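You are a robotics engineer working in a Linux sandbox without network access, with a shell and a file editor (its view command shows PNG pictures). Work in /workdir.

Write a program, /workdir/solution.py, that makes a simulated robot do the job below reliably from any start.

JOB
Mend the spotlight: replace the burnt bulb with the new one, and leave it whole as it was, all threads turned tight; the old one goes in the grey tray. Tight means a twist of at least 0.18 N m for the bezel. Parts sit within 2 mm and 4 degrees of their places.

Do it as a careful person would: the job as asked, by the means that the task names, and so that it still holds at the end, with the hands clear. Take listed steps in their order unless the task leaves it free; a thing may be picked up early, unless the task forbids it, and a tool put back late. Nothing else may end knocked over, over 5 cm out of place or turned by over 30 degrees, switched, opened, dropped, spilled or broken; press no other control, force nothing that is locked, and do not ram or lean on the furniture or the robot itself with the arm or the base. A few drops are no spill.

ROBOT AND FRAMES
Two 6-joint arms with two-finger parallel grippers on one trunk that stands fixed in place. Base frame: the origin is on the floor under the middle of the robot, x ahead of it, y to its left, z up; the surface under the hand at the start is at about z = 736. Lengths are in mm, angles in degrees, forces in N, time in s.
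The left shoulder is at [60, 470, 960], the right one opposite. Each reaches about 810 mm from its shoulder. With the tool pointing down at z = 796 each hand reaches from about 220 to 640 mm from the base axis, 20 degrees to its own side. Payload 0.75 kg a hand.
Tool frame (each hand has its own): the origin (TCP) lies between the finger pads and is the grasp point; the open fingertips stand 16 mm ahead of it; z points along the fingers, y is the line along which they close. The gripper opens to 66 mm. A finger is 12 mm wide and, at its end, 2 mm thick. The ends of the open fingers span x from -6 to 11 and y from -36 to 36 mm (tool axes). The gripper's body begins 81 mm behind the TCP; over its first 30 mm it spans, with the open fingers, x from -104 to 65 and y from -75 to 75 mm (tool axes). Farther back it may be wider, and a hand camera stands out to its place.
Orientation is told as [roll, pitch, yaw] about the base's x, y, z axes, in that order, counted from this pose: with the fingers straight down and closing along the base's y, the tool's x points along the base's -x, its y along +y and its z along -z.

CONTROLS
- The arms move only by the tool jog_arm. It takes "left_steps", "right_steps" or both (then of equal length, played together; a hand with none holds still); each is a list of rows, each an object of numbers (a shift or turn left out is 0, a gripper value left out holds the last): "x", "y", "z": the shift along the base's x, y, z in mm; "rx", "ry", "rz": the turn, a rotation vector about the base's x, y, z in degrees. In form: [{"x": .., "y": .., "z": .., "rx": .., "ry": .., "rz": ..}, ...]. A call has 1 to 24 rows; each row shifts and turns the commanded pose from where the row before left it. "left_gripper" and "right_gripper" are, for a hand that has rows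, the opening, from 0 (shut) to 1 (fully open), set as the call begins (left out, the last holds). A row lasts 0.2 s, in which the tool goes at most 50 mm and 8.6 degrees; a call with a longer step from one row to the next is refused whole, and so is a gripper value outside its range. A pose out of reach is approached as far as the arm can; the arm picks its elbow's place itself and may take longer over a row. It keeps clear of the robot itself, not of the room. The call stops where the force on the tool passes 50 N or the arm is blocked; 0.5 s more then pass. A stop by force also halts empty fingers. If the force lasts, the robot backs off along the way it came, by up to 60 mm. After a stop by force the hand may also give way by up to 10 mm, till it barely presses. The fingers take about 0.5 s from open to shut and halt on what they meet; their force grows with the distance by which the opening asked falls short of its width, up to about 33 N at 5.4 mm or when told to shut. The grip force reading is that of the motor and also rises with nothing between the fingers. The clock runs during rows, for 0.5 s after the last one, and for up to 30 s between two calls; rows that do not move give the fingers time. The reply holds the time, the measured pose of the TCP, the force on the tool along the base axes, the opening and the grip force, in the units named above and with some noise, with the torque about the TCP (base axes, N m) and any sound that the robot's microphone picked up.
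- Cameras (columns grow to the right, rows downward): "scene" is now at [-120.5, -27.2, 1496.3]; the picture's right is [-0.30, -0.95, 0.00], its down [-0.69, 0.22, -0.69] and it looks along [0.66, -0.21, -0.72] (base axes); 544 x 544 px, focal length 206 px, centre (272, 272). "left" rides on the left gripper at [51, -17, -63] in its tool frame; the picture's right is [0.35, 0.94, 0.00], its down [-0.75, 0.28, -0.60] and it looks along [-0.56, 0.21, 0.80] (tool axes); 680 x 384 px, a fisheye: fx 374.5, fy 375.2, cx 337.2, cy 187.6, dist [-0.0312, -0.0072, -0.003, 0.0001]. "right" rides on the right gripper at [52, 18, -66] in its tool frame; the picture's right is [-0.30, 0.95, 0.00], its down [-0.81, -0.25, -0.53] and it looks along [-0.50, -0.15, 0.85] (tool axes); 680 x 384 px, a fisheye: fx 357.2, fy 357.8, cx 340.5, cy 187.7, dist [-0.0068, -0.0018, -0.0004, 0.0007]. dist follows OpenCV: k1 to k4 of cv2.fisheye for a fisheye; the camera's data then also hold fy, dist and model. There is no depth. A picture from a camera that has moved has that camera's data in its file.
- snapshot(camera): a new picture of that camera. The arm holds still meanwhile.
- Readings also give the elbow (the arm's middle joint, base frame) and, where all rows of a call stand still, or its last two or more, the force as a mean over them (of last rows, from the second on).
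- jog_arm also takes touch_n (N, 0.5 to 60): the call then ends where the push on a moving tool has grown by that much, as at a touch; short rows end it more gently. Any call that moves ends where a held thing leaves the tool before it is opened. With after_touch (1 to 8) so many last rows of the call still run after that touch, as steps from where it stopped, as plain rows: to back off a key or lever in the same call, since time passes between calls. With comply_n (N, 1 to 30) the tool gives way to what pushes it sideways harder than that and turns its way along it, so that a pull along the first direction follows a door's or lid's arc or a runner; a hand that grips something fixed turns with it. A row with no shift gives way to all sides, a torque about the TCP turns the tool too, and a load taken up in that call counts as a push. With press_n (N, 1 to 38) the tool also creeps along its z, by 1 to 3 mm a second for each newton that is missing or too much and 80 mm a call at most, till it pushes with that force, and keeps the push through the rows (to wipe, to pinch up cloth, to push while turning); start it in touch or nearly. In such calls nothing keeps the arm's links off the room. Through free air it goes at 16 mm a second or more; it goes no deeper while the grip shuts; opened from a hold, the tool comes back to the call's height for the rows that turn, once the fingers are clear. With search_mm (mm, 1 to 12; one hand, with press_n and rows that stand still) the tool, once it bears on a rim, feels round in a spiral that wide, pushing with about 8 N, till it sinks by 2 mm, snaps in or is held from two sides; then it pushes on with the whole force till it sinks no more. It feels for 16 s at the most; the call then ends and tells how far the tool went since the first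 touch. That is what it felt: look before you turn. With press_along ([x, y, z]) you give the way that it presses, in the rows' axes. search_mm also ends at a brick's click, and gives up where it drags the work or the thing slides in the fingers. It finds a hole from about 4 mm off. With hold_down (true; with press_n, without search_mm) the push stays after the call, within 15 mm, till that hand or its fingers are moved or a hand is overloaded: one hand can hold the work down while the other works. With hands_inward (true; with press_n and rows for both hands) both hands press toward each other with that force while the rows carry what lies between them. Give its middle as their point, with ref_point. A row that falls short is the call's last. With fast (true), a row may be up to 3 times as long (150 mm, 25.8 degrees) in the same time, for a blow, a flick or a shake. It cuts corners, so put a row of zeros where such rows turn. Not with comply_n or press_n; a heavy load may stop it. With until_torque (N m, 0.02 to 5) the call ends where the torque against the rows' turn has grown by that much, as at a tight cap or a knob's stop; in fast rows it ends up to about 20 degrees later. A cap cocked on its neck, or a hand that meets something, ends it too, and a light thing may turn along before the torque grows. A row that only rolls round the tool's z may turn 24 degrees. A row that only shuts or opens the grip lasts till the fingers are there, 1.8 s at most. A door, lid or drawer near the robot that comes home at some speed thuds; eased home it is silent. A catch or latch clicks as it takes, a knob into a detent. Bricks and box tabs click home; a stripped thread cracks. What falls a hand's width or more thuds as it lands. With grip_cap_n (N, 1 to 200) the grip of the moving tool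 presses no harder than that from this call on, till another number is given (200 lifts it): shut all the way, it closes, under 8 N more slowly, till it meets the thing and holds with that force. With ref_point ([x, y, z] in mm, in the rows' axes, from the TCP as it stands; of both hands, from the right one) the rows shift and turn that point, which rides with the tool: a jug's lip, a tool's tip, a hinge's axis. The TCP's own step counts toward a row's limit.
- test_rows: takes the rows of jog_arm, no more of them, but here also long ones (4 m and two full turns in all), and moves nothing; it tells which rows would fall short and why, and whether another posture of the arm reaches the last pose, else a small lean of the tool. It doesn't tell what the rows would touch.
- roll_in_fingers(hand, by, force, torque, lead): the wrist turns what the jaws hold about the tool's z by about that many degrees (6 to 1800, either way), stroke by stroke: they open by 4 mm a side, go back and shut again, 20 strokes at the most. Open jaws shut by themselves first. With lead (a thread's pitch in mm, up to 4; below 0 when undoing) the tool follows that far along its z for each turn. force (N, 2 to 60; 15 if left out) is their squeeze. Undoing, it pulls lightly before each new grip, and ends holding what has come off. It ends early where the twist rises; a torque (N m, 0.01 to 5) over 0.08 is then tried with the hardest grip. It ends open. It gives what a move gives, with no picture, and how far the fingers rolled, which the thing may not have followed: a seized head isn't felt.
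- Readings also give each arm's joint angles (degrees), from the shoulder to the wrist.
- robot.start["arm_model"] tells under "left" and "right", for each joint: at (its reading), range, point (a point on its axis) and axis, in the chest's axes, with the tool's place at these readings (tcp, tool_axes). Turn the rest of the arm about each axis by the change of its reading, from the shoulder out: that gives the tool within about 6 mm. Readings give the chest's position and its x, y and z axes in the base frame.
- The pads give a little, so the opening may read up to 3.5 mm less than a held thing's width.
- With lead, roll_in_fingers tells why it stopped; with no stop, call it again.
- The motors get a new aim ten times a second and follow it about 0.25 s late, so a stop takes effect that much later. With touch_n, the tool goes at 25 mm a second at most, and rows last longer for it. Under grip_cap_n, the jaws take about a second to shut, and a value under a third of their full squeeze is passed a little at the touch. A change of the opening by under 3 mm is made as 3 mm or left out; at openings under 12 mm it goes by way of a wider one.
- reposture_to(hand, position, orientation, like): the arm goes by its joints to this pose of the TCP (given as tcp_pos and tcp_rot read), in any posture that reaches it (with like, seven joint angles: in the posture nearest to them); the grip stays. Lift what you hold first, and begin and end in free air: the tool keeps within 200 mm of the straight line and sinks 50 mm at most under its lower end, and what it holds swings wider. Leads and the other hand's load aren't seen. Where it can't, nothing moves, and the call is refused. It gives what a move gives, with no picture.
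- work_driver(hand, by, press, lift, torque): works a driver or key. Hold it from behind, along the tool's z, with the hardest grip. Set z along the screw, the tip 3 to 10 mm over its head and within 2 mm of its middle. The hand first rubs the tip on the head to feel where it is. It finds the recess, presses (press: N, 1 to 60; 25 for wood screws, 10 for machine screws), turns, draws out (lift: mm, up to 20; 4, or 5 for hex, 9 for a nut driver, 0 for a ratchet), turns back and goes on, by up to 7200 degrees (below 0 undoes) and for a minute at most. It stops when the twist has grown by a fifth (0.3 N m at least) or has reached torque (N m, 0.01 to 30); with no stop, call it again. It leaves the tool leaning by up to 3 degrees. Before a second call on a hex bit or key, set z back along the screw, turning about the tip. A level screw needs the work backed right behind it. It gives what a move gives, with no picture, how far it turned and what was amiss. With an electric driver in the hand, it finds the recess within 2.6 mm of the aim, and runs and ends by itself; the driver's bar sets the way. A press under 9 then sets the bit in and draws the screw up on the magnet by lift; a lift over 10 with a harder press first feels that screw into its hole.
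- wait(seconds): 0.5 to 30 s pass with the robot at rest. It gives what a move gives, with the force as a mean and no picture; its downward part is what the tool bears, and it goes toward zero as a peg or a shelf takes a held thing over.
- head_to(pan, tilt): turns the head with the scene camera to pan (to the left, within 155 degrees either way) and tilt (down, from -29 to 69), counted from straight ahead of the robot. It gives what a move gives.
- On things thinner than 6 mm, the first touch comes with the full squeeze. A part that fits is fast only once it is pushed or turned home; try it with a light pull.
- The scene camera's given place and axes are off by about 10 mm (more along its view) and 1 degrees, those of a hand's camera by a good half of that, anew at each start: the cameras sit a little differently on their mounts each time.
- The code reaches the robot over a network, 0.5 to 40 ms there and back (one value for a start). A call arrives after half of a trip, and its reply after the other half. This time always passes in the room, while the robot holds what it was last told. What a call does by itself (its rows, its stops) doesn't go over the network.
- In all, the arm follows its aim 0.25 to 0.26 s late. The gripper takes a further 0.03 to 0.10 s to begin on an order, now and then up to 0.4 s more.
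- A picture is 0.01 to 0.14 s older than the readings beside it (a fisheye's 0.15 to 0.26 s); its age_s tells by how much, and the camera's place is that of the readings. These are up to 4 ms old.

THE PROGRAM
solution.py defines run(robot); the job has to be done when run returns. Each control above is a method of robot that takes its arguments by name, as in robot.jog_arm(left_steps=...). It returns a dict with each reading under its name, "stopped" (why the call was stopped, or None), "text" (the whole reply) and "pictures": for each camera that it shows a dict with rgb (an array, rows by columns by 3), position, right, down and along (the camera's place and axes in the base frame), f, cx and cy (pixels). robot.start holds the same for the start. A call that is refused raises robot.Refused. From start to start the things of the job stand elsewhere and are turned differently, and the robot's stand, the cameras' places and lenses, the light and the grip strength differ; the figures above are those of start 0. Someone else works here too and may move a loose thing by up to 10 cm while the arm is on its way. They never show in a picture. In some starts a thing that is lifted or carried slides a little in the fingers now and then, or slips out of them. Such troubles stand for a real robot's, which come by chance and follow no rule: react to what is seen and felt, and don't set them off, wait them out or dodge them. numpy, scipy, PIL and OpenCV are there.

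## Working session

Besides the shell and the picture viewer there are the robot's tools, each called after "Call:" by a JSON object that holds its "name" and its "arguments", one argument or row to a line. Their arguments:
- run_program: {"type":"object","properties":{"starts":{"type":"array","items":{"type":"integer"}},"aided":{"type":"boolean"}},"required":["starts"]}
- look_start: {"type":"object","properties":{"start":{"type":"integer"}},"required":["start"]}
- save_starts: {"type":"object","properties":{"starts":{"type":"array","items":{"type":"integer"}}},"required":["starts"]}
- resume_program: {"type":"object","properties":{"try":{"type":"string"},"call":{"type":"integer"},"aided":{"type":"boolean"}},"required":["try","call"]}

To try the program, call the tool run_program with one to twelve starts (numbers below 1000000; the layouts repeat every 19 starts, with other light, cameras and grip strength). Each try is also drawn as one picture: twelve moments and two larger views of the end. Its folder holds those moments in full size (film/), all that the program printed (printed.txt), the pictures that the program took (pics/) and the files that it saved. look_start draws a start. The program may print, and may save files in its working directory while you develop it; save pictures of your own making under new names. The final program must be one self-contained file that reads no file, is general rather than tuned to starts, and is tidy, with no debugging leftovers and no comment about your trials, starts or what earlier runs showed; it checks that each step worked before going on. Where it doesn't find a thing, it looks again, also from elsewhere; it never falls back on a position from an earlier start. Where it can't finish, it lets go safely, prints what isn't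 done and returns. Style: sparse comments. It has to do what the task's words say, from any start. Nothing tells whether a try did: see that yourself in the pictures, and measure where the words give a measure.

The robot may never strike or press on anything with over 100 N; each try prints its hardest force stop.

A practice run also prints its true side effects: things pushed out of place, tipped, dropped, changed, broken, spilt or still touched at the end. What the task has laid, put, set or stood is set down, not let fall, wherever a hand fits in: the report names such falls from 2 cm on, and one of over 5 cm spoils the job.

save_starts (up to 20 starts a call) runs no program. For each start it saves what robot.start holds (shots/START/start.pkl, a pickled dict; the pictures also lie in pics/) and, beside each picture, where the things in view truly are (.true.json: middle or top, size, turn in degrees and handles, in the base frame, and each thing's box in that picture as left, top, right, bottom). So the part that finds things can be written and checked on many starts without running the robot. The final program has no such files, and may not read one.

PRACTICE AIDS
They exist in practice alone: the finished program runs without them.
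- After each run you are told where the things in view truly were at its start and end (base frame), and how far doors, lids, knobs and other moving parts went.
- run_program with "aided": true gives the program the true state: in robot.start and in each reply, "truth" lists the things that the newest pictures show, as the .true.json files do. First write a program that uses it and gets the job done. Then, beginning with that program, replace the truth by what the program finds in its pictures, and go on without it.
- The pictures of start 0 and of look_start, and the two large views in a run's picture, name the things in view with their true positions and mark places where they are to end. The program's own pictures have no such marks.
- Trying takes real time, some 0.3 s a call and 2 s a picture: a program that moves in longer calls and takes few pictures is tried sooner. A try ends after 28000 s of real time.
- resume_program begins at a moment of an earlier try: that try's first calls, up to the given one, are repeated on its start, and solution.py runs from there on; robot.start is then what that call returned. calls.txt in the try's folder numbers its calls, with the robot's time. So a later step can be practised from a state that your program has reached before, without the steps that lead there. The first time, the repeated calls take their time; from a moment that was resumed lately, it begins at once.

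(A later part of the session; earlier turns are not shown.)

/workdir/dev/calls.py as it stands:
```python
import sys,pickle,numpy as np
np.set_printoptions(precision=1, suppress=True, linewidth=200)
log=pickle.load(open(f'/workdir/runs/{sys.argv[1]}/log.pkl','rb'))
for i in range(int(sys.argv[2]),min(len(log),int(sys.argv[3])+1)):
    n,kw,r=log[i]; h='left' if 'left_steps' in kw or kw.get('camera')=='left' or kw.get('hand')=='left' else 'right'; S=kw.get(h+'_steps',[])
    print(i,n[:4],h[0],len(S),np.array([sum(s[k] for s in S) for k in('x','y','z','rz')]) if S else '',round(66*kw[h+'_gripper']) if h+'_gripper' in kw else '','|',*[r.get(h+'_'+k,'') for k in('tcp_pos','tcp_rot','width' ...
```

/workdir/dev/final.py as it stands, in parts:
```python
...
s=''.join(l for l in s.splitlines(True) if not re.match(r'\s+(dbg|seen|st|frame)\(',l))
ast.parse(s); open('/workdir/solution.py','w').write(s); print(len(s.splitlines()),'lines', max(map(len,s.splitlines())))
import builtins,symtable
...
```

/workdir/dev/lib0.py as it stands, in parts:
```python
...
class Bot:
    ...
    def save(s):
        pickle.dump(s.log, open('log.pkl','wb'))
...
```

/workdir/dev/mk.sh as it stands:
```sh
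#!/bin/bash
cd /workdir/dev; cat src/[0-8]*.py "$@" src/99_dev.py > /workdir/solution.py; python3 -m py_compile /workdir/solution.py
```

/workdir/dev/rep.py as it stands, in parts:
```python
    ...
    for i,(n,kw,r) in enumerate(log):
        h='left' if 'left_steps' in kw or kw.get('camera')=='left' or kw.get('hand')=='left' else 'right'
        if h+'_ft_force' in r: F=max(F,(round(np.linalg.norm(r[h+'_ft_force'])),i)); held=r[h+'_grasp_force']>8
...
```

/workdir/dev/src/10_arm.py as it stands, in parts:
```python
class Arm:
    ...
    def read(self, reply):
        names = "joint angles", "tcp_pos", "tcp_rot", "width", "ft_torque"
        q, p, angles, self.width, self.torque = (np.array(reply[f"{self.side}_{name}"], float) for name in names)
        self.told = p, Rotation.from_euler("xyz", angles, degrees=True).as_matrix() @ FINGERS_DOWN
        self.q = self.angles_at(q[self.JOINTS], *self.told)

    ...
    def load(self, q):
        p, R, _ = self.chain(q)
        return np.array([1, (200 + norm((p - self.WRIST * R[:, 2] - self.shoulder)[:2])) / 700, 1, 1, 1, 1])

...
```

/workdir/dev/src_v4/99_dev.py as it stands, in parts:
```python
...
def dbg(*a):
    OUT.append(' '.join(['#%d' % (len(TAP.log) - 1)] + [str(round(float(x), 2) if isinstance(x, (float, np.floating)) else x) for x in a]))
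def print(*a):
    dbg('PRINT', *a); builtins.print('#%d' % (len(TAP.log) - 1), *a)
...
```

```bash
cd /workdir/runs/032_start302 && awk 'NR>95{printf "%s %.1f %s | ", $1, $2-p, substr($4,1,4)} {p=$2}' calls.txt; echo; ls pics | tr '\n' ' ' | sed 's/[0-9]*_[a-z]*.json//g'; echo; cd /workdir/dev; grep -E "gripped|stroke|heights" ../runs/033_start302/dbg.txt | head -24; python3 calls.py 033_start302 150 175 bezel "lamp body" | cut -c1-230; grep -l "held thing left" ../runs/0*/printed.txt | tr '\n' ' '
```

```text
96 0.0 snap | 97 1.2 jog_ | 98 2.1 jog_ | 99 0.7 jog_ | 100 0.1 snap | 101 1.0 jog_ | 102 1.3 jog_ | 103 5.4 jog_ | 104 4.5 jog_ | 105 0.8 jog_ | 106 1.3 jog_ | 107 0.7 repo | 108 5.4 jog_ | 109 0.7 jog_ | 110 0.0 snap | 111 1.4 jog_ | 112 0.8 jog_ | 113 1.4 jog_ | 114 5.4 jog_ | 115 4.5 jog_ | 116 0.7 jog_ | 117 1.4 jog_ | 118 0.7 repo | 119 5.3 jog_ | 120 0.8 jog_ | 121 0.0 snap | 122 1.4 jog_ | 123 0.7 jog_ | 124 1.4 jog_ | 125 5.4 jog_ | 126 4.5 jog_ | 127 0.7 jog_ | 128 1.4 jog_ | 129 0.7 repo | 130 5.4 jog_ | 131 0.7 jog_ | 132 0.0 snap | 133 1.0 jog_ | 134 1.3 jog_ | 135 5.4 jog_ | 136 4.6 jog_ | 137 0.8 jog_ | 138 1.3 jog_ | 139 0.8 repo | 140 5.3 jog_ | 141 0.8 jog_ | 142 0.0 snap | 143 1.1 jog_ | 144 0.8 jog_ | 145 1.3 jog_ | 146 5.4 jog_ | 147 4.6 jog_ | 148 0.7 jog_ | 149 1.3 jog_ | 150 0.8 repo | 151 5.3 jog_ | 152 0.7 jog_ | 153 0.1 snap | 154 0.9 jog_ | 155 1.4 jog_ | 156 5.4 jog_ | 157 4.5 jog_ | 158 0.8 jog_ | 159 1.4 jog_ | 160 0.7 repo | 161 5.4 jog_ | 162 0.7 jog_ | 163 0.0 snap | 164 1.4 jog_ | 165 0.7 jog_ | 166 1.4 jog_ | 167 4.5 jog_ | 168 1.6 jog_ | 169 0.7 jog_ | 170 2.7 jog_ | 171 1.2 jog_ | 172 0.8 repo | 173 2.3 jog_ | 174 0.7 jog_ | 175 0.0 snap | 176 0.8 repo | 177 2.7 jog_ | 178 0.8 jog_ | 179 0.0 snap | 180 0.8 repo | 181 2.9 jog_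 | 182 0.8 jog_ | 183 0.0 snap | 184 1.6 repo | 185 5.1 jog_ | 186 0.8 jog_ | 187 0.0 snap | 188 1.3 jog_ | 189 2.4 jog_ | 190 0.7 jog_ | 191 0.0 snap | 192 1.0 jog_ | 193 1.3 jog_ | 194 4.4 jog_ | 195 1.5 jog_ | 196 0.7 jog_ | 197 2.8 jog_ | 198 1.1 jog_ | 199 0.8 repo | 200 2.3 jog_ | 201 0.7 jog_ | 202 0.1 snap | 203 0.7 repo | 204 3.0 jog_ | 205 0.7 jog_ | 206 0.0 snap | 207 0.8 repo | 208 2.9 jog_ | 209 0.8 jog_ | 210 0.0 snap | 211 1.6 repo | 212 5.1 jog_ | 213 0.8 jog_ | 214 0.0 snap | 215 1.3 jog_ | 216 2.0 jog_ | 217 0.7 jog_ | 218 0.0 snap | 219 1.4 jog_ | 220 1.1 jog_ | 221 1.2 jog_ | 222 1.1 jog_ | 223 0.7 jog_ | 224 1.4 jog_ | 225 5.5 jog_ | 226 4.5 jog_ | 
 000_left.png  000_right.png  000_scene.png  008_scene.png  012_left.png  016_left.png  021_left.png  025_left.png  028_left.png  032_left.png  036_left.png  039_left.png  043_left.png  046_left.png  050_left.png  056_right.png  060_right.png  065_right.png  070_right.png  073_right.png  077_right.png  081_right.png  084_right.png  088_right.png  091_right.png  095_right.png  103_left.png  107_left.png  112_left.png  116_left.png  121_left.png  133_left.png  145_left.png  158_left.png  169_left.png  182_left.png  193_left.png  206_left.png  210_left.png  215_left.png  219_left.png  223_left.png  235_left.png  239_left.png  243_left.png  248_left.png  252_left.png 
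#102 gripped [0.6 0.2 0.4] [0.3 0.  0.2] w 49.9 Tz 0.02
#104 stroke [431.2  99.8 823.5]  w 49.6 Tz -0.01
#113 gripped [0.2 0.3 0.1] [ 0.1 -0.1  0.1] w 49.6 Tz 0.01
#115 stroke [431.2  99.7 823.4]  w 49.6 Tz -0.05
#123 gripped [-1.6  0.5 -2.7] [ 0.1  0.  -0.1] w 49.6 Tz 0.01
#125 stroke [431.7 101.1 822.4]  w 49.6 Tz -0.13
#135 gripped [ 0.1  0.  -1.2] [ 0.1  0.1 -0.1] w 49.9 Tz 0.0
#137 stroke [431.4 100.1 824.5]  w 49.9 Tz -0.1
#146 gripped [-0.7  1.3 -0. ] [ 0.5 -0.2 -0.1] w 49.4 Tz 0.05
#148 stroke [430.6 100.7 826.2]  w 49.4 Tz -0.03
#156 gripped [-0.3 -0.2 -1.5] [0.2 0.4 0.1] w 49.9 Tz -0.02
#158 stroke [431.4 100.4 825.1]  w 49.9 Tz 0.01
#167 gripped [-1.5  0.5 -0.4] [0.1 0.2 0.1] w 49.4 Tz 0.01
#169 stroke [431.6 100.8 826.5]  w 49.4 Tz -0.05
#177 gripped [-0.1 -0.3  0.3] [-0.1 -0.  -0.4] w 49.9 Tz 0.02
#179 stroke [431.8 100.5 826.8]  w 49.9 Tz -0.08
#183 heights [0.7 1.2 2.3 3.2 4.1 4.7 5.3 5.1]
#510 gripped [-1.5  0.  -0.4] [-0.1  0.1 -0.1] w 49.5 Tz 0.05
#515 stroke [431.2 101.2 826.1]  w 49.4 Tz 0.01
#523 gripped [ 0.1 -0.2 -2. ] [ 0.4 -0.  -0.2] w 49.9 Tz -0.01
#528 stroke [431.9 100.1 823.2]  w 49.9 Tz 0.09
#537 gripped [-0.7 -0.5  0.6] [-0.5 -0.1  0.1] w 49.2 Tz 0.02
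#543 stroke [432.1 100.9 824.5]  w 49.2 Tz 0.15
#553 gripped [0.6 0.1 0. ] [ 0.1 -0.2  0.2] w 49.9 Tz 0.05
150 jog_ l 3 [0. 0. 0. 0.] 66 | [438.3, 107.5, 822.3] [0.4, -3.2, 36.4] 66.0 [4.6, -6.1, -0.9] 0.01  [('bezel', [438.0, 110.0, 800.0], 0), ('lamp body', [438.0, 110.0, 757.0], 0)]
151 repo l 0   | [438.4, 107.5, 822.3] [0.4, -3.2, 36.4] 66.0 [-1.0, 0.5, -2.2] -0.04  [('bezel', [438.0, 110.0, 800.0], 0), ('lamp body', [438.0, 110.0, 757.0], 0)]
152 jog_ l 24 [  -0.4    1.    -9.7 -167.3]  | [438.7, 107.4, 820.3] [0.0, 3.0, -130.9] 66.0 [-8.8, 8.4, 1.4] 0.06  [('bezel', [438.0, 110.0, 800.0], 0), ('lamp body', [438.0, 110.0, 757.0], 0)]
153 jog_ l 1 [0. 0. 0. 0.]  | [438.7, 107.4, 820.3] [0.0, 3.0, -130.9] 66.0 [-7.1, 8.5, 1.9] 0.04  [('bezel', [438.0, 110.0, 800.0], 0), ('lamp body', [438.0, 110.0, 757.0], 0)]
154 snap l 0   |       [('bezel', [438.0, 110.0, 800.0], 0), ('lamp body', [438.0, 110.0, 757.0], 0)]
155 jog_ l 1 [ 0.7 -1.   8.1  0.3]  | [438.2, 108.0, 821.1] [-0.2, 3.0, -130.9] 66.0 [-9.1, 10.2, -2.2] -0.02  [('bezel', [438.0, 110.0, 800.0], 0), ('lamp body', [438.0, 110.0, 757.0], 0)]
156 jog_ l 3 [0. 0. 0. 0.] 0 | [438.5, 107.8, 821.1] [-0.1, 2.9, -130.9] 49.9 [0.6, -0.9, 0.7] -0.02  [('bezel', [438.0, 110.0, 800.0], 0), ('lamp body', [438.0, 110.0, 757.0], 0)]
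157 jog_ l 24 [ -2.4   2.4 -13.   92. ]  | [438.9, 107.3, 821.1] [2.9, -0.1, -39.5] 49.9 [-12.0, 13.6, 5.2] -0.1  [('bezel', [438.0, 110.0, 800.0], 0), ('lamp body', [438.0, 110.0, 757.0], 0)]
158 jog_ l 20 [-0.   0.  -0.  75.9]  | [439.4, 107.5, 821.0] [0.6, -3.0, 36.6] 49.9 [8.7, -6.1, 9.5] 0.01  [('bezel', [438.0, 109.0, 800.0], 1), ('lamp body', [438.0, 110.0, 757.0], 0)]
159 jog_ l 1 [ 3.1 -2.3 13.7 -0.6]  | [439.4, 107.5, 821.0] [0.6, -2.9, 36.4] 49.9 [13.9, -12.0, 0.8] 0.05  [('bezel', [438.0, 109.0, 800.0], 1), ('lamp body', [438.0, 110.0, 757.0], 0)]
160 jog_ l 3 [0. 0. 0. 0.] 66 | [438.7, 107.4, 820.8] [0.6, -2.6, 36.5] 66.0 [10.5, -10.7, -2.0] -0.02  [('bezel', [438.0, 110.0, 800.0], 0), ('lamp body', [438.0, 110.0, 757.0], 0)]
161 repo l 0   | [438.7, 107.4, 820.8] [0.6, -2.6, 36.5] 66.0 [2.9, -2.7, -2.0] 0.02  [('bezel', [438.0, 110.0, 800.0], 0), ('lamp body', [438.0, 110.0, 757.0], 0)]
162 jog_ l 24 [   1.    -0.9   11.1 -167.4]  | [437.9, 108.4, 823.0] [0.1, 3.1, -131.2] 66.0 [9.7, -11.0, -5.0] 0.03  [('bezel', [438.0, 110.0, 800.0], 0), ('lamp body', [438.0, 110.0, 757.0], 0)]
163 jog_ l 1 [0. 0. 0. 0.]  | [438.0, 108.4, 823.0] [0.1, 3.1, -131.2] 66.0 [11.0, -11.5, -5.2] 0.05  [('bezel', [438.0, 110.0, 800.0], 0), ('lamp body', [438.0, 110.0, 757.0], 0)]
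164 snap l 0   |       [('bezel', [438.0, 110.0, 800.0], 0), ('lamp body', [438.0, 110.0, 757.0], 0)]
165 jog_ l 3 [ 0.  -0.9  0.5  0.6]  | [437.8, 107.4, 823.1] [0.2, 2.9, -130.9] 66.0 [12.7, -12.5, -4.0] -0.02  [('bezel', [438.0, 110.0, 800.0], 0), ('lamp body', [438.0, 110.0, 757.0], 0)]
166 jog_ l 1 [-1.7  1.7 -9.3 -0.1]  | [437.6, 107.2, 822.4] [0.3, 2.8, -130.9] 66.0 [10.5, -11.7, -1.2] 0.06  [('bezel', [438.0, 110.0, 800.0], 0), ('lamp body', [438.0, 110.0, 757.0], 0)]
167 jog_ l 3 [0. 0. 0. 0.] 0 | [437.2, 107.7, 822.8] [0.1, 2.9, -130.9] 49.4 [9.9, -10.3, 0.3] 0.01  [('bezel', [437.0, 111.0, 801.0], 1), ('lamp body', [438.0, 110.0, 757.0], 0)]
168 jog_ l 24 [ -2.4   2.4 -14.1  92.1]  | [438.6, 107.6, 822.5] [3.0, -0.5, -39.0] 49.4 [-0.3, 1.0, 5.9] -0.01  [('bezel', [437.0, 110.0, 800.0], 1), ('lamp body', [438.0, 110.0, 757.0], 0)]
169 jog_ l 20 [-0.   0.   0.  75.9]  | [439.6, 107.8, 822.4] [0.2, -3.1, 36.8] 49.4 [1.2, -0.2, 7.5] -0.05  [('bezel', [438.0, 110.0, 800.0], 1), ('lamp body', [438.0, 110.0, 757.0], 0)]
170 jog_ l 1 [ 4.2 -2.  13.5 -0.5]  | [439.4, 107.8, 822.6] [0.3, -3.0, 36.8] 49.4 [-2.0, 2.8, 0.2] -0.02  [('bezel', [438.0, 110.0, 801.0], 1), ('lamp body', [438.0, 110.0, 757.0], 0)]
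171 jog_ l 3 [0. 0. 0. 0.] 66 | [439.6, 107.6, 822.6] [0.2, -3.0, 36.6] 66.0 [6.3, -5.3, -0.4] 0.08  [('bezel', [437.0, 110.0, 800.0], 0), ('lamp body', [438.0, 110.0, 757.0], 0)]
172 repo l 0   | [439.8, 107.5, 822.6] [0.1, -3.0, 36.6] 66.0 [8.2, -8.2, -0.3] 0.06  [('bezel', [437.0, 110.0, 800.0], 0), ('lamp body', [438.0, 110.0, 757.0], 0)]
173 jog_ l 24 [   0.7   -2.4   11.5 -167.4]  | [438.3, 106.7, 824.7] [0.3, 3.0, -131.3] 66.0 [7.1, -7.9, -3.4] 0.02  [('bezel', [437.0, 110.0, 800.0], 0), ('lamp body', [438.0, 110.0, 757.0], 0)]
174 jog_ l 1 [0. 0. 0. 0.]  | [438.3, 106.7, 824.7] [0.3, 3.0, -131.3] 66.0 [8.2, -8.0, -4.8] 0.05  [('bezel', [437.0, 110.0, 800.0], 0), ('lamp body', [438.0, 110.0, 757.0], 0)]
175 snap l 0   |       [('bezel', [437.0, 110.0, 800.0], 0), ('lamp body', [438.0, 110.0, 757.0], 0)]
../runs/019_start0/printed.txt ../runs/019_start13/printed.txt ../runs/028_start208/printed.txt ../runs/028_start209/printed.txt ../runs/028_start210/printed.txt ../runs/028_start211/printed.txt ../runs/028_start212/printed.txt ../runs/028_start213/printed.txt ../runs/028_start214/printed.txt ../runs/028_start215/printed.txt ../runs/028_start216/printed.txt ../runs/028_start217/printed.txt ../runs/028_start218/printed.txt ../runs/028_start219/printed.txt ../runs/029_start100/printed.txt ../runs/029_start101/printed.txt ../runs/029_start102/printed.txt ../runs/029_start103/printed.txt ../runs/029_start104/printed.txt ../runs/029_start106/printed.txt ../runs/029_start107/printed.txt ../runs/029_start108/printed.txt ../runs/029_start109/printed.txt ../runs/031_start116/printed.txt ../runs/031_start117/printed.txt ../runs/031_start118/printed.txt ../runs/031_start119/printed.txt ../runs/031_start122/printed.txt ../runs/031_start124/printed.txt ../runs/031_start130/printed.txt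 ../runs/032_start302/printed.txt 
```

```bash
cd /workdir && cat > solution.py <<'E'
def run(robot):
    print(robot.start['text'][:700])
    r = robot.wait(seconds=0.5)
    print(r['left_width'], r['left_grasp_force'], r['left_ft_force'])
    r = robot.snapshot(camera='left')
    print([(t['name'], t['centre'], t['tilt']) for t in r['truth'] if t['name'] in ('bezel', 'lamp body', 'lens', 'reflector')])
    for _ in range(3):
        r = robot.wait(seconds=1)
        print(r['left_width'], r['left_grasp_force'], r['left_ft_force'])
E
```

```text
(no output)
```

Call:
{"name": "resume_program", "arguments": {
  "try": "032_start302",
  "call": 167,
  "aided": true
}}

```text
start 302: the program ran to its end; ended at 328 s after 5 calls; force stops 0; side effects: sl body was pushed out of place; sl bezel is still touched; picture: runs/034_start302/film.png
truly, at the start (base frame, mm): new bulb middle [358.0, 57.0, 742.0], turned 113.0 degrees; reflector middle [438.0, 110.0, 798.0], turned -87.0 degrees; lens middle [438.0, 110.0, 815.0], turned -87.0 degrees; bezel middle [438.0, 110.0, 796.0], turned -87.0 degrees; grey tray top [486.0, 7.0, 735.0], turned -78.0 degrees; terminal block middle [380.0, -162.0, 749.0], turned -100.0 degrees; white plug middle [378.0, 380.0, 738.0], turned -87.0 degrees; yellow plug middle [417.0, 389.0, 738.0], turned -87.0 degrees; red plug middle [338.0, 366.0, 738.0], turned -87.0 degrees; blue plug middle [458.0, 379.0, 738.0], turned -87.0 degrees; black plug middle [298.0, 369.0, 738.0], turned -87.0 degrees; terminal block middle [284.0, -207.0, 749.0], turned -82.0 degrees; scrap tray middle [486.0, 7.0, 744.0], turned -78.0 degrees; terminal block middle [430.0, -217.0, 749.0], turned -68.0 degrees; lamp body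 middle [438.0, 110.0, 757.0], turned -87.0 degrees; terminal block middle [369.0, -251.0, 749.0], turned -136.0 degrees
truly, at the end (base frame, mm): new bulb middle [358.0, 57.0, 742.0], turned 113.0 degrees; bezel middle [441.0, 77.0, 811.0], turned -169.0 degrees; grey tray top [486.0, 7.0, 735.0], turned -78.0 degrees; lamp body middle [439.0, 101.0, 774.0], turned -87.0 degrees; scrap tray middle [486.0, 7.0, 744.0], turned -78.0 degrees; lamp leaflet middle [638.0, 147.0, 857.0], turned -87.0 degrees; blue plug middle [458.0, 379.0, 738.0], turned -87.0 degrees; red plug middle [338.0, 366.0, 738.0], turned -87.0 degrees; white plug middle [378.0, 380.0, 738.0], turned -87.0 degrees; terminal block middle [380.0, -162.0, 749.0], turned -100.0 degrees; yellow plug middle [417.0, 389.0, 738.0], turned -87.0 degrees; terminal block middle [298.0, -372.0, 749.0], turned -77.0 degrees; black plug middle [298.0, 369.0, 738.0], turned -87.0 degrees; terminal block middle [318.0, -295.0, 749.0], turned -87.0 degrees; terminal block middle [375.0, -314.0, 749.0], turned -55.0 degrees; terminal block middle [416.0, -377.0, 749.0], turned -111.0 degrees
t: 322.1
left_tcp_pos: [440.0, 109.3, 821.4]
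left_tcp_rot: [3.2, 0.7, -66.2]
left_ft_force: [-5.0, 5.4, -1.3]
left_ft_torque: [-0.33, -0.19, 0.04]
left_width: 0.0
left_grasp_force: 25.4
left_joint angles: [44.7, 42.6, 0.0, 70.8, -3.6, 66.1, -20.0]
left_elbow: [235.0, 295.9, 1140.0]
right_tcp_pos: [301.8, -379.4, 1044.0]
right_tcp_rot: [-0.2, 1.3, 20.0]
right_ft_force: [-4.7, -1.4, -5.3]
right_ft_torque: [0.25, -0.34, 0.04]
right_width: 66.0
right_grasp_force: 0.1
right_joint angles: [20.7, -18.0, 0.0, 111.8, -0.2, 87.6, 0.7]
right_elbow: [25.9, -482.9, 1264.0]
left joints allow a turn about the tool's z of: [150.0, -190.0]
chest position: [-0.0, -0.1, 960.0]
chest axes: [[1.0, 0.0, 0.0], [0.
0.0 25.0 [-2.6, 3.5, -1.0]
[('reflector', [441.0, 78.0, 808.0], 33), ('lens', [442.0, 68.0, 822.0], 33), ('bezel', [441.0, 77.0, 811.0], 33), ('lamp body', [438.0, 101.0, 774.0], 33)]
0.0 25.3 [-2.6, 3.1, 0.0]
0.0 24.9 [-3.1, 3.4, 0.0]
0.0 24.8 [-3.4, 3.8, -0.5]
```

```bash
cd /workdir/dev && ./mk.sh; ls ../runs/034_start302 ../runs/034_start302/pics ../runs/034_start302/film; cat ../runs/034_start302/calls.txt | tail -8; python3 - <<'E'
from PIL import Image
import glob
fs=sorted(glob.glob('/workdir/runs/034_start302/pics/*left.png'))[-1:]+[f'/workdir/runs/032_start302/pics/{n}_left.png' for n in (182,193,206,223,235)]
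m=Image.new('RGB',(1360,384*3))
for i,f in enumerate(fs): m.paste(Image.open(f),(680*(i%2),384*(i//2)))
m.save('m.png'); print(fs)
E
```

```text
../runs/034_start302:
calls.txt
film
film.png
pics
printed.txt
solution.py

../runs/034_start302/film:
00_0s.png
01_18s.png
02_40s.png
03_58s.png
04_84s.png
05_106s.png
06_119s.png
07_171s.png
08_204s.png
09_243s.png
10_286s.png
11_328s.png

../runs/034_start302/pics:
201_left.json
201_left.png
165 316.2 s jog_arm
166 317.6 s jog_arm
167 322.1 s jog_arm
168 323.2 s wait
169 323.2 s snapshot
170 324.7 s wait
171 326.2 s wait
172 327.8 s wait
['/workdir/runs/034_start302/pics/201_left.png', '/workdir/runs/032_start302/pics/182_left.png', '/workdir/runs/032_start302/pics/193_left.png', '/workdir/runs/032_start302/pics/206_left.png', '/workdir/runs/032_start302/pics/223_left.png', '/workdir/runs/032_start302/pics/235_left.png']
```

View /workdir/dev/m.png

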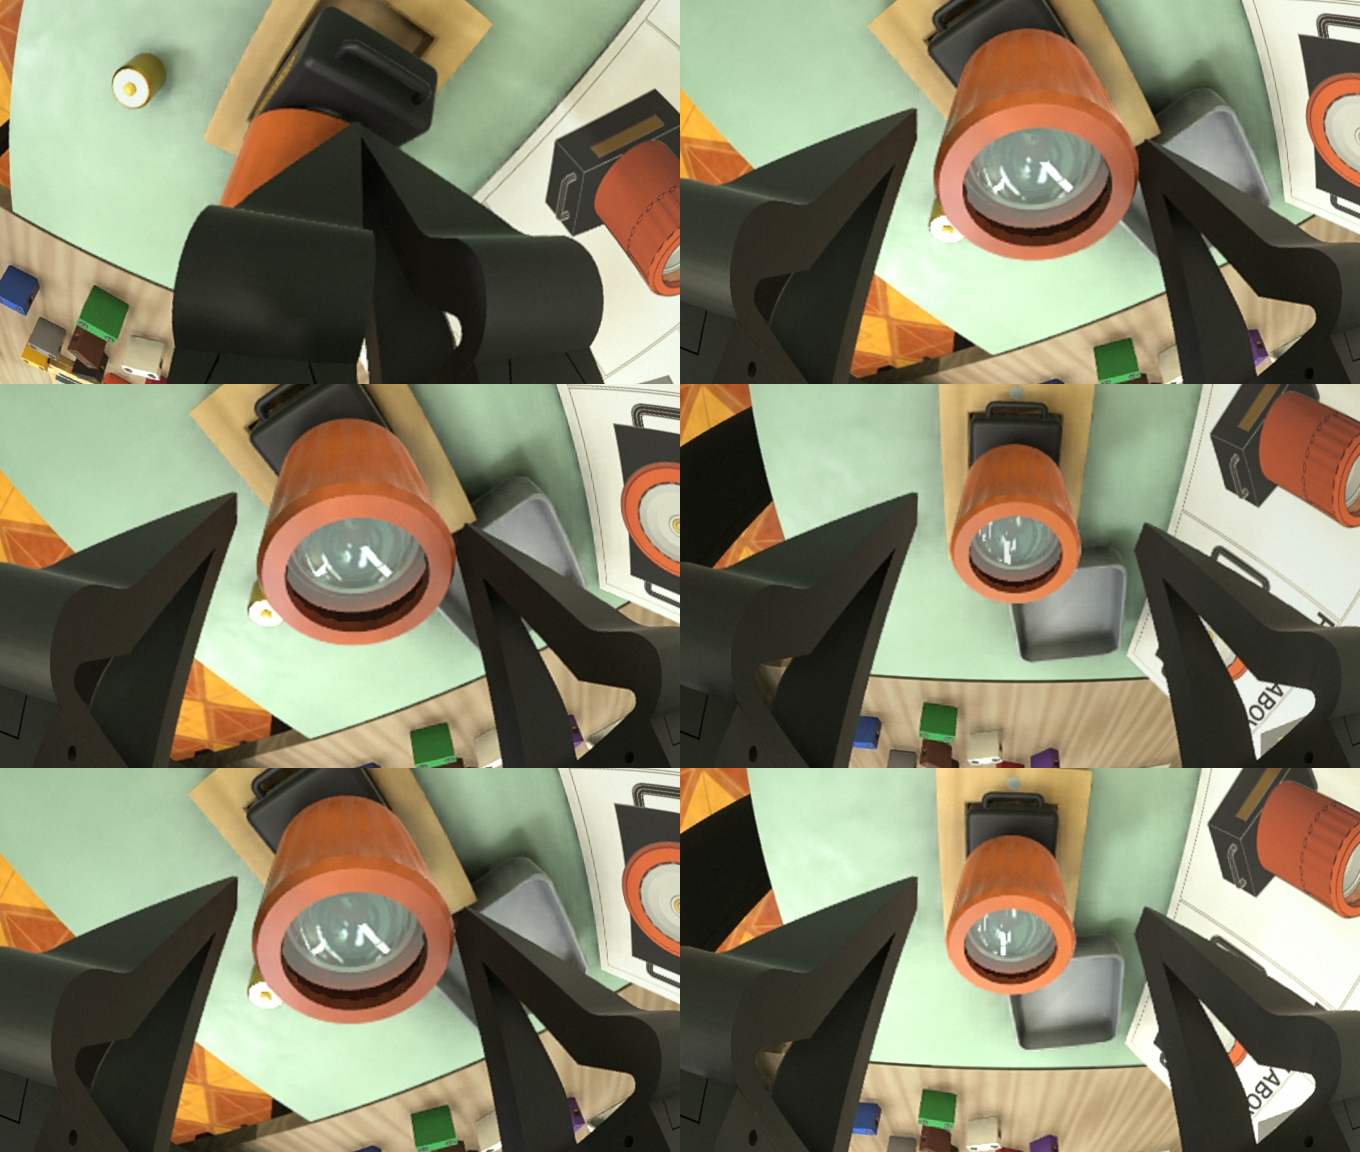

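```bash
cd /workdir/dev && python3 - <<'E'
import pickle
log=pickle.load(open('/workdir/runs/033_start302/log.pkl','rb'))
rows=[{k:round(v,3) for k,v in r.items()} for r in log[168][1]['left_steps']]
for r in rows[:5]: print(r)
open('/workdir/solution.py','w').write('ROWS='+repr(rows)+'''
def run(robot):
    r = robot.start
    for i in range(0, 25, 2):
        s = robot.snapshot(camera='left')
        print(i, *[r['left_' + k] for k in ('tcp_pos', 'tcp_rot', 'width', 'ft_force', 'ft_torque')], [(t['centre'], t['tilt'], t['turn'] if 'turn' in t else t.get('yaw')) for t in s['truth'] if t['name'] in ('bezel', 'lamp body')])
        if i < 24: r = robot.jog_arm(left_steps=ROWS[i:i + 2])
''')
E
```

```text
{'x': -1.994, 'y': 1.978, 'z': -8.971, 'rx': 0.681, 'ry': 0.692, 'rz': 0.19}
{'x': -0.422, 'y': 0.377, 'z': -5.158, 'rx': -0.029, 'ry': 0.056, 'rz': 4.019}
{'x': 0.0, 'y': 0.0, 'z': 0.0, 'rx': -0.17, 'ry': -0.11, 'rz': 3.995}
{'x': -0.0, 'y': 0.0, 'z': 0.0, 'rx': -0.17, 'ry': -0.11, 'rz': 3.995}
{'x': 0.0, 'y': 0.0, 'z': 0.0, 'rx': -0.17, 'ry': -0.11, 'rz': 3.995}
```

Call:
{"name": "resume_program", "arguments": {
  "try": "032_start302",
  "call": 166,
  "aided": true
}}

```text
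start 302: the program ran to its end; ended at 331 s after 25 calls; force stops 0; side effects: sl body was pushed out of place; sl bezel is still touched; picture: runs/035_start302/film.png
truly, at the start (base frame, mm): new bulb middle [358.0, 57.0, 742.0], turned 113.0 degrees; reflector middle [438.0, 110.0, 798.0], turned -87.0 degrees; lens middle [438.0, 110.0, 815.0], turned -87.0 degrees; bezel middle [438.0, 110.0, 796.0], turned -87.0 degrees; grey tray top [486.0, 7.0, 735.0], turned -78.0 degrees; terminal block middle [380.0, -162.0, 749.0], turned -100.0 degrees; white plug middle [378.0, 380.0, 738.0], turned -87.0 degrees; yellow plug middle [417.0, 389.0, 738.0], turned -87.0 degrees; red plug middle [338.0, 366.0, 738.0], turned -87.0 degrees; blue plug middle [458.0, 379.0, 738.0], turned -87.0 degrees; black plug middle [298.0, 369.0, 738.0], turned -87.0 degrees; terminal block middle [284.0, -207.0, 749.0], turned -82.0 degrees; scrap tray middle [486.0, 7.0, 744.0], turned -78.0 degrees; terminal block middle [430.0, -217.0, 749.0], turned -68.0 degrees; lamp body middle [438.0, 110.0, 757.0], turned -87.0 degrees; terminal block middle [369.0, -251.0, 749.0], turned -136.0 degrees
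truly, at the end (base frame, mm): new bulb middle [358.0, 57.0, 742.0], turned 113.0 degrees; bezel middle [440.0, 81.0, 810.0], turned -164.0 degrees; grey tray top [486.0, 7.0, 735.0], turned -78.0 degrees; lamp body middle [439.0, 102.0, 772.0], turned -87.0 degrees; scrap tray middle [486.0, 7.0, 744.0], turned -78.0 degrees; lamp leaflet middle [638.0, 147.0, 857.0], turned -87.0 degrees; blue plug middle [458.0, 379.0, 738.0], turned -87.0 degrees; red plug middle [338.0, 366.0, 738.0], turned -87.0 degrees; white plug middle [378.0, 380.0, 738.0], turned -87.0 degrees; yellow plug middle [417.0, 389.0, 738.0], turned -87.0 degrees; terminal block middle [380.0, -162.0, 749.0], turned -100.0 degrees; terminal block middle [298.0, -372.0, 749.0], turned -77.0 degrees; black plug middle [298.0, 369.0, 738.0], turned -87.0 degrees; terminal block middle [318.0, -295.0, 749.0], turned -87.0 degrees; terminal block middle [375.0, -314.0, 749.0], turned -55.0 degrees; terminal block middle [416.0, -377.0, 749.0], turned -111.0 degrees
0 [439.2, 107.7, 821.9] [0.5, 2.8, -131.2] 49.2 [9.0, -9.3, -0.4] [0.2, 0.18, -0.01] [([438.0, 110.0, 800.0], 0, -162.0), ([439.0, 110.0, 757.0], 0, -87.0)]
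2 [439.1, 107.8, 821.9] [0.6, 2.8, -127.8] 49.2 [-4.3, 6.1, 5.8] [-0.27, 0.0, -0.24] [([438.0, 110.0, 800.0], 0, -159.0), ([438.0, 110.0, 757.0], 0, -86.0)]
4 [439.8, 108.2, 821.3] [1.1, 3.0, -122.2] 49.5 [4.2, -2.7, 6.5] [-0.01, -0.02, -0.82] [([438.0, 110.0, 800.0], 0, -159.0), ([438.0, 110.0, 757.0], 0, -86.0)]
6 [440.8, 111.7, 820.9] [1.3, 3.3, -112.5] 49.0 [-4.3, 7.5, 8.3] [-0.3, -0.03, -0.43] [([438.0, 109.0, 800.0], 0, -159.0), ([438.0, 110.0, 757.0], 0, -86.0)]
8 [441.3, 114.3, 821.2] [1.3, 3.3, -105.7] 48.9 [-11.2, 15.9, 7.3] [-0.29, -0.11, -0.62] [([438.0, 109.0, 801.0], 1, -159.0), ([438.0, 109.0, 757.0], 1, -86.0)]
10 [441.2, 115.0, 821.4] [1.8, 3.3, -96.1] 46.0 [-6.6, 11.0, 12.3] [-0.12, 0.27, -0.4] [([439.0, 106.0, 802.0], 4, -160.0), ([439.0, 109.0, 759.0], 4, -87.0)]
12 [439.6, 116.2, 821.5] [1.9, 3.4, -88.2] 43.6 [-17.7, 20.8, 10.3] [-0.14, -0.09, -0.47] [([439.0, 104.0, 803.0], 5, -160.0), ([439.0, 108.0, 760.0], 5, -87.0)]
14 [438.3, 114.2, 823.7] [2.4, 3.0, -80.0] 40.9 [-11.1, 13.5, 17.4] [0.47, 0.55, -0.32] [([440.0, 101.0, 805.0], 9, -160.0), ([439.0, 108.0, 762.0], 9, -87.0)]
16 [439.1, 111.2, 818.6] [2.8, 1.9, -71.1] 0.0 [2.6, -3.1, 0.4] [-0.15, -0.03, 0.02] [([442.0, 78.0, 811.0], 32, -164.0), ([439.0, 101.0, 774.0], 32, -87.0)]
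18 [439.2, 111.7, 818.4] [3.0, 1.6, -63.6] 0.0 [-4.1, 4.0, -0.3] [-0.21, -0.25, -0.08] [([441.0, 79.0, 811.0], 31, -164.0), ([439.0, 101.0, 773.0], 31, -87.0)]
20 [439.0, 113.1, 818.7] [3.3, 1.5, -55.2] 0.0 [-8.7, 9.2, -1.2] [-0.28, -0.17, -0.03] [([440.0, 81.0, 810.0], 29, -164.0), ([439.0, 102.0, 772.0], 29, -87.0)]
22 [438.8, 113.0, 819.1] [3.5, 1.1, -47.3] 0.0 [-0.5, 0.6, 0.7] [0.22, 0.29, 0.03] [([440.0, 81.0, 810.0], 29, -164.0), ([439.0, 102.0, 772.0], 29, -87.0)]
24 [438.6, 112.8, 819.1] [3.6, 0.6, -39.2] 0.0 [-2.7, 4.0, 0.0] [0.14, 0.14, -0.02] [([440.0, 81.0, 810.0], 29, -164.0), ([439.0, 102.0, 772.0], 29, -87.0)]
```

```bash
cd /workdir/dev && ./mk.sh; cat > t_j.py <<'E'
import glob,re,numpy as np,pickle,sys
wrap=lambda a:(a+180)%360-180
for d in sorted(glob.glob('/workdir/runs/02[2-9]*')+glob.glob('/workdir/runs/03[13]*')):
    try: log=pickle.load(open(d+'/log.pkl','rb'))
    except Exception: continue
    L=open(d+'/dbg.txt').read().split('\n'); S=[]; g=None
    for l in L:
        if ' gripped ' in l: g=int(l[1:].split()[0])
        if ' stroke ' in l and g: S.append((g,int(l[1:].split()[0]))); g=None
    def T(i):
        t=[t for t in log[i][2].get('truth') or [] if t['name']=='bezel']; return t[0] if t else None
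    out=[]; tot=0; bad=False
    for a,b in S:
        h='left' if 'left_steps' in log[b][1] else 'right'
        hand=sum(s['rz'] for i in range(a+1,b+1) for s in log[i][1].get(h+'_steps',[]))
        if hand<0: break
        tw=min(log[i][2][h+'_ft_torque'][2] for i in range(a+1,b+1))
        if T(a) and T(b):
            lag=wrap(hand-(T(b)['turn']-T(a)['turn'])-60)+60; tot+=hand-lag
            out.append(f'{lag:.0f}'+(f'({tw},{tot:.0f})' if lag>12 or tw<-0.25 else '')); bad|=lag>12 or tw<-0.25
        else: out.append('?')
    if bad: print(d[-12:],' '.join(out))
    else: print('.',end='')
E
python3 t_j.py
```

```text
..Traceback (most recent call last):
  File "/workdir/dev/t_j.py", line 19, in <module>
    lag=wrap(hand-(T(b)['turn']-T(a)['turn'])-60)+60; tot+=hand-lag
                   ~~~~^^^^^^^^
KeyError: 'turn'
```

```bash
cd /workdir/dev && sed -i "s/\['turn'\]/['yaw']/g" t_j.py && python3 t_j.py
```

```text
....../026_start10 2 2 2 2 3 3 2 2 2 2 2(-0.27,966) 2 3 2 2 2 1
.........................................................
```

```bash
cd /workdir/dev && python3 - <<'E'
import pickle
log=pickle.load(open('/workdir/runs/033_start302/log.pkl','rb'))
rows=[{k:round(v,3) for k,v in r.items()} for r in log[168][1]['left_steps']]
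open('x_head.py','w').write('ROWS='+repr(rows)+'''
def show(robot, tag, r):
    s = robot.snapshot(camera='left')
    ex = [l for l in r['text'].split('\\n') if not l.startswith(('left_', 'right_', 't:', 'chest', 'head', 'taken')) and 'joints allow' not in l]
    print(tag, *[r['left_' + k] for k in ('tcp_pos', 'tcp_rot', 'width', 'ft_force')], r['left_ft_torque'][2], [(t['centre'], t['tilt'], t['yaw']) for t in s['truth'] if t['name'] in ('bezel', 'lamp body', 'lens')], r['stopped'], ex)
''')
E
cat x_head.py - > ../solution.py <<'E'
def run(robot):
    show(robot, 'a', robot.jog_arm(left_steps=ROWS[:12], until_torque=0.3))
    for dz in (0, 8, 8, 6, 6):
        show(robot, 'up', robot.jog_arm(left_steps=[dict(z=dz), {}]))
        show(robot, 'turn', robot.jog_arm(left_steps=ROWS[2:7], until_torque=0.3))
E
```

```text
(no output)
```

Call:
{"name": "resume_program", "arguments": {
  "try": "032_start302",
  "call": 166,
  "aided": true
}}

```text
start 302: the program ran to its end; ended at 336 s after 22 calls; force stops 0; side effects: sl body was pushed out of place; sl bezel is still touched; picture: runs/036_start302/film.png
truly, at the start (base frame, mm): new bulb middle [358.0, 57.0, 742.0], turned 113.0 degrees; reflector middle [438.0, 110.0, 798.0], turned -87.0 degrees; lens middle [438.0, 110.0, 815.0], turned -87.0 degrees; bezel middle [438.0, 110.0, 796.0], turned -87.0 degrees; grey tray top [486.0, 7.0, 735.0], turned -78.0 degrees; terminal block middle [380.0, -162.0, 749.0], turned -100.0 degrees; white plug middle [378.0, 380.0, 738.0], turned -87.0 degrees; yellow plug middle [417.0, 389.0, 738.0], turned -87.0 degrees; red plug middle [338.0, 366.0, 738.0], turned -87.0 degrees; blue plug middle [458.0, 379.0, 738.0], turned -87.0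 degrees; black plug middle [298.0, 369.0, 738.0], turned -87.0 degrees; terminal block middle [284.0, -207.0, 749.0], turned -82.0 degrees; scrap tray middle [486.0, 7.0, 744.0], turned -78.0 degrees; terminal block middle [430.0, -217.0, 749.0], turned -68.0 degrees; lamp body middle [438.0, 110.0, 757.0], turned -87.0 degrees; terminal block middle [369.0, -251.0, 749.0], turned -136.0 degrees
truly, at the end (base frame, mm): new bulb middle [358.0, 57.0, 742.0], turned 113.0 degrees; reflector middle [440.0, 91.0, 806.0], turned -93.0 degrees; lens middle [441.0, 85.0, 822.0], turned -99.0 degrees; bezel middle [440.0, 91.0, 809.0], turned -175.0 degrees; grey tray top [486.0, 7.0, 735.0], turned -78.0 degrees; lamp body middle [439.0, 105.0, 768.0], turned -87.0 degrees; scrap tray middle [486.0, 7.0, 744.0], turned -78.0 degrees; lamp leaflet middle [638.0, 147.0, 857.0], turned -87.0 degrees; blue plug middle [458.0, 379.0, 738.0], turned -87.0 degrees; red plug middle [338.0, 366.0, 738.0], turned -87.0 degrees; white plug middle [378.0, 380.0, 738.0], turned -87.0 degrees; yellow plug middle [417.0, 389.0, 738.0], turned -87.0 degrees; terminal block middle [298.0, -372.0, 749.0], turned -77.0 degrees; terminal block middle [380.0, -162.0, 749.0], turned -100.0 degrees; black plug middle [298.0, 369.0, 738.0], turned -87.0 degrees; terminal block middle [318.0, -295.0, 749.0], turned -87.0 degrees
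a [440.0, 113.0, 822.3] [2.3, 2.9, -87.8] 42.8 [1.5, 1.0, 16.9] -0.28 [([440.0, 97.0, 819.0], 9, -89.0), ([440.0, 101.0, 805.0], 9, -160.0), ([439.0, 108.0, 762.0], 9, -87.0)] None []
up [440.0, 113.0, 822.3] [2.3, 2.9, -87.8] 42.8 [0.9, 1.1, 15.1] -0.31 [([440.0, 97.0, 819.0], 9, -89.0), ([440.0, 101.0, 805.0], 9, -160.0), ([439.0, 108.0, 762.0], 9, -87.0)] None []
turn [441.0, 111.6, 820.5] [3.1, 1.9, -73.1] 0.0 [2.1, -0.5, 0.1] 0.07 [([440.0, 80.0, 810.0], 30, -175.0), ([439.0, 102.0, 773.0], 30, -87.0)] stopped in row 4 (left hand): the held thing left the tool; the commanded pose is now the measured one ['stopped in row 4 (left hand): the held thing left the tool; the commanded pose is now the measured one']
up [439.3, 113.0, 822.4] [2.7, 2.6, -73.1] 0.0 [-5.8, 7.0, -4.0] 0.0 [([439.0, 84.0, 810.0], 26, -175.0), ([438.0, 103.0, 771.0], 26, -87.0)] None []
turn [439.5, 113.2, 823.5] [3.5, 1.8, -53.6] 0.0 [-7.7, 7.8, -3.6] -0.05 [([440.0, 83.0, 810.0], 27, -175.0), ([439.0, 103.0, 771.0], 27, -87.0)] None []
up [438.8, 113.6, 826.4] [3.5, 2.3, -53.5] 0.0 [-5.3, 5.1, -5.7] -0.02 [([439.0, 85.0, 810.0], 25, -175.0), ([439.0, 104.0, 770.0], 25, -87.0)] None []
turn [439.3, 113.0, 828.5] [4.1, 1.0, -33.8] 0.0 [0.5, 0.1, -3.1] -0.02 [([440.0, 78.0, 822.0], 25, -100.0), ([440.0, 85.0, 810.0], 25, -175.0), ([439.0, 104.0, 770.0], 25, -87.0)] None []
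up [439.2, 113.1, 828.5] [4.1, 1.0, -33.5] 0.0 [8.9, -7.6, -6.5] -0.05 [([440.0, 78.0, 822.0], 25, -100.0), ([440.0, 85.0, 810.0], 25, -175.0), ([439.0, 104.0, 770.0], 25, -87.0)] None []
turn [438.4, 113.6, 831.2] [4.4, 0.1, -13.7] 0.0 [-0.8, 2.2, -5.8] -0.07 [([440.0, 82.0, 822.0], 22, -99.0), ([440.0, 89.0, 809.0], 22, -175.0), ([439.0, 105.0, 769.0], 22, -87.0)] None []
up [436.8, 114.6, 832.4] [4.8, 0.6, -13.5] 0.0 [-0.3, 1.1, -8.1] -0.02 [([440.0, 83.0, 822.0], 20, -99.0), ([439.0, 90.0, 809.0], 20, -175.0), ([439.0, 105.0, 768.0], 20, -87.0)] None []
turn [437.5, 114.0, 834.7] [4.6, -1.0, 6.3] 0.0 [10.4, -11.2, -4.8] -0.02 [([441.0, 85.0, 822.0], 19, -99.0), ([440.0, 91.0, 809.0], 19, -175.0), ([439.0, 105.0, 768.0], 19, -87.0)] None []
```

```bash
cd /workdir/dev && cat x_head.py - > ../solution.py <<'E'
def roll(deg, **shift):
    return {**{k: v * deg / 4 for k, v in ROWS[2].items()}, **shift}
def run(robot):
    show(robot, 'a', robot.jog_arm(left_steps=ROWS[:3]))
    for dz in (8, 8, 6, 6, 5):
        show(robot, 'back+up', robot.jog_arm(left_steps=[roll(-5), dict(z=dz, x=0.2 * dz, y=-0.2 * dz)]))
        r = robot.jog_arm(left_steps=[roll(5)])
        show(robot, 'turn', r)
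        if r['left_ft_torque'][2] > -0.2:
            for _ in range(3):
                show(robot, 'on', robot.jog_arm(left_steps=[roll(5)]))
            break
E
```

```text
(no output)
```

Call:
{"name": "resume_program", "arguments": {
  "try": "032_start302",
  "call": 166,
  "aided": true
}}

```text
start 302: the program ran to its end; ended at 323 s after 12 calls; force stops 0; side effects: sl bezel is still touched; picture: runs/037_start302/film.png
truly, at the start (base frame, mm): new bulb middle [358.0, 57.0, 742.0], turned 113.0 degrees; reflector middle [438.0, 110.0, 798.0], turned -87.0 degrees; lens middle [438.0, 110.0, 815.0], turned -87.0 degrees; bezel middle [438.0, 110.0, 796.0], turned -87.0 degrees; grey tray top [486.0, 7.0, 735.0], turned -78.0 degrees; terminal block middle [380.0, -162.0, 749.0], turned -100.0 degrees; white plug middle [378.0, 380.0, 738.0], turned -87.0 degrees; yellow plug middle [417.0, 389.0, 738.0], turned -87.0 degrees; red plug middle [338.0, 366.0, 738.0], turned -87.0 degrees; blue plug middle [458.0, 379.0, 738.0], turned -87.0 degrees; black plug middle [298.0, 369.0, 738.0], turned -87.0 degrees; terminal block middle [284.0, -207.0, 749.0], turned -82.0 degrees; scrap tray middle [486.0, 7.0, 744.0], turned -78.0 degrees; terminal block middle [430.0, -217.0, 749.0], turned -68.0 degrees; lamp body middle [438.0, 110.0, 757.0], turned -87.0 degrees; terminal block middle [369.0, -251.0, 749.0], turned -136.0 degrees
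truly, at the end (base frame, mm): new bulb middle [358.0, 57.0, 742.0], turned 113.0 degrees; reflector middle [439.0, 109.0, 798.0], turned -89.0 degrees; lens middle [438.0, 109.0, 815.0], turned -88.0 degrees; bezel middle [440.0, 108.0, 804.0], turned -141.0 degrees; grey tray top [486.0, 7.0, 735.0], turned -78.0 degrees; lamp body middle [438.0, 110.0, 757.0], turned -87.0 degrees; scrap tray middle [486.0, 7.0, 744.0], turned -78.0 degrees; lamp leaflet middle [638.0, 147.0, 857.0], turned -87.0 degrees; blue plug middle [458.0, 379.0, 738.0], turned -87.0 degrees; terminal block middle [380.0, -162.0, 749.0], turned -100.0 degrees; red plug middle [338.0, 366.0, 738.0], turned -87.0 degrees; white plug middle [378.0, 380.0, 738.0], turned -87.0 degrees; terminal block middle [298.0, -372.0, 749.0], turned -77.0 degrees; yellow plug middle [417.0, 389.0, 738.0], turned -87.0 degrees; terminal block middle [318.0, -295.0, 749.0], turned -87.0 degrees; terminal block middle [375.0, -314.0, 749.0], turned -55.0 degrees
a [439.3, 108.1, 821.9] [0.8, 3.0, -125.7] 49.4 [-0.2, 1.6, 6.3] -0.58 [([438.0, 109.0, 815.0], 0, -87.0), ([438.0, 110.0, 800.0], 0, -159.0), ([438.0, 110.0, 757.0], 0, -86.0)] None []
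back+up [439.2, 108.9, 822.4] [0.5, 3.1, -127.7] 49.2 [-11.8, 11.1, 0.4] -0.01 [([438.0, 110.0, 815.0], 0, -88.0), ([438.0, 110.0, 801.0], 0, -161.0), ([438.0, 110.0, 757.0], 0, -87.0)] None []
turn [439.0, 108.8, 824.0] [0.5, 3.0, -123.1] 49.2 [-12.2, 12.0, -0.6] 0.01 [([438.0, 110.0, 815.0], 0, -88.0), ([438.0, 110.0, 802.0], 0, -156.0), ([438.0, 110.0, 757.0], 0, -87.0)] None []
on [439.2, 108.6, 824.1] [0.8, 3.0, -118.2] 49.2 [-10.4, 11.1, 0.5] -0.01 [([438.0, 110.0, 815.0], 0, -88.0), ([438.0, 110.0, 802.0], 1, -151.0), ([438.0, 110.0, 757.0], 0, -87.0)] None []
on [440.6, 107.3, 826.0] [1.3, 2.8, -113.2] 49.2 [-13.4, 14.4, 1.4] -0.06 [([438.0, 110.0, 815.0], 0, -88.0), ([439.0, 109.0, 804.0], 0, -146.0), ([438.0, 110.0, 757.0], 0, -87.0)] None []
on [440.7, 106.5, 826.2] [1.5, 2.6, -108.2] 49.2 [2.6, -1.7, 3.9] 0.03 [([438.0, 109.0, 815.0], 1, -88.0), ([440.0, 108.0, 804.0], 0, -141.0), ([438.0, 110.0, 757.0], 0, -87.0)] None []
```

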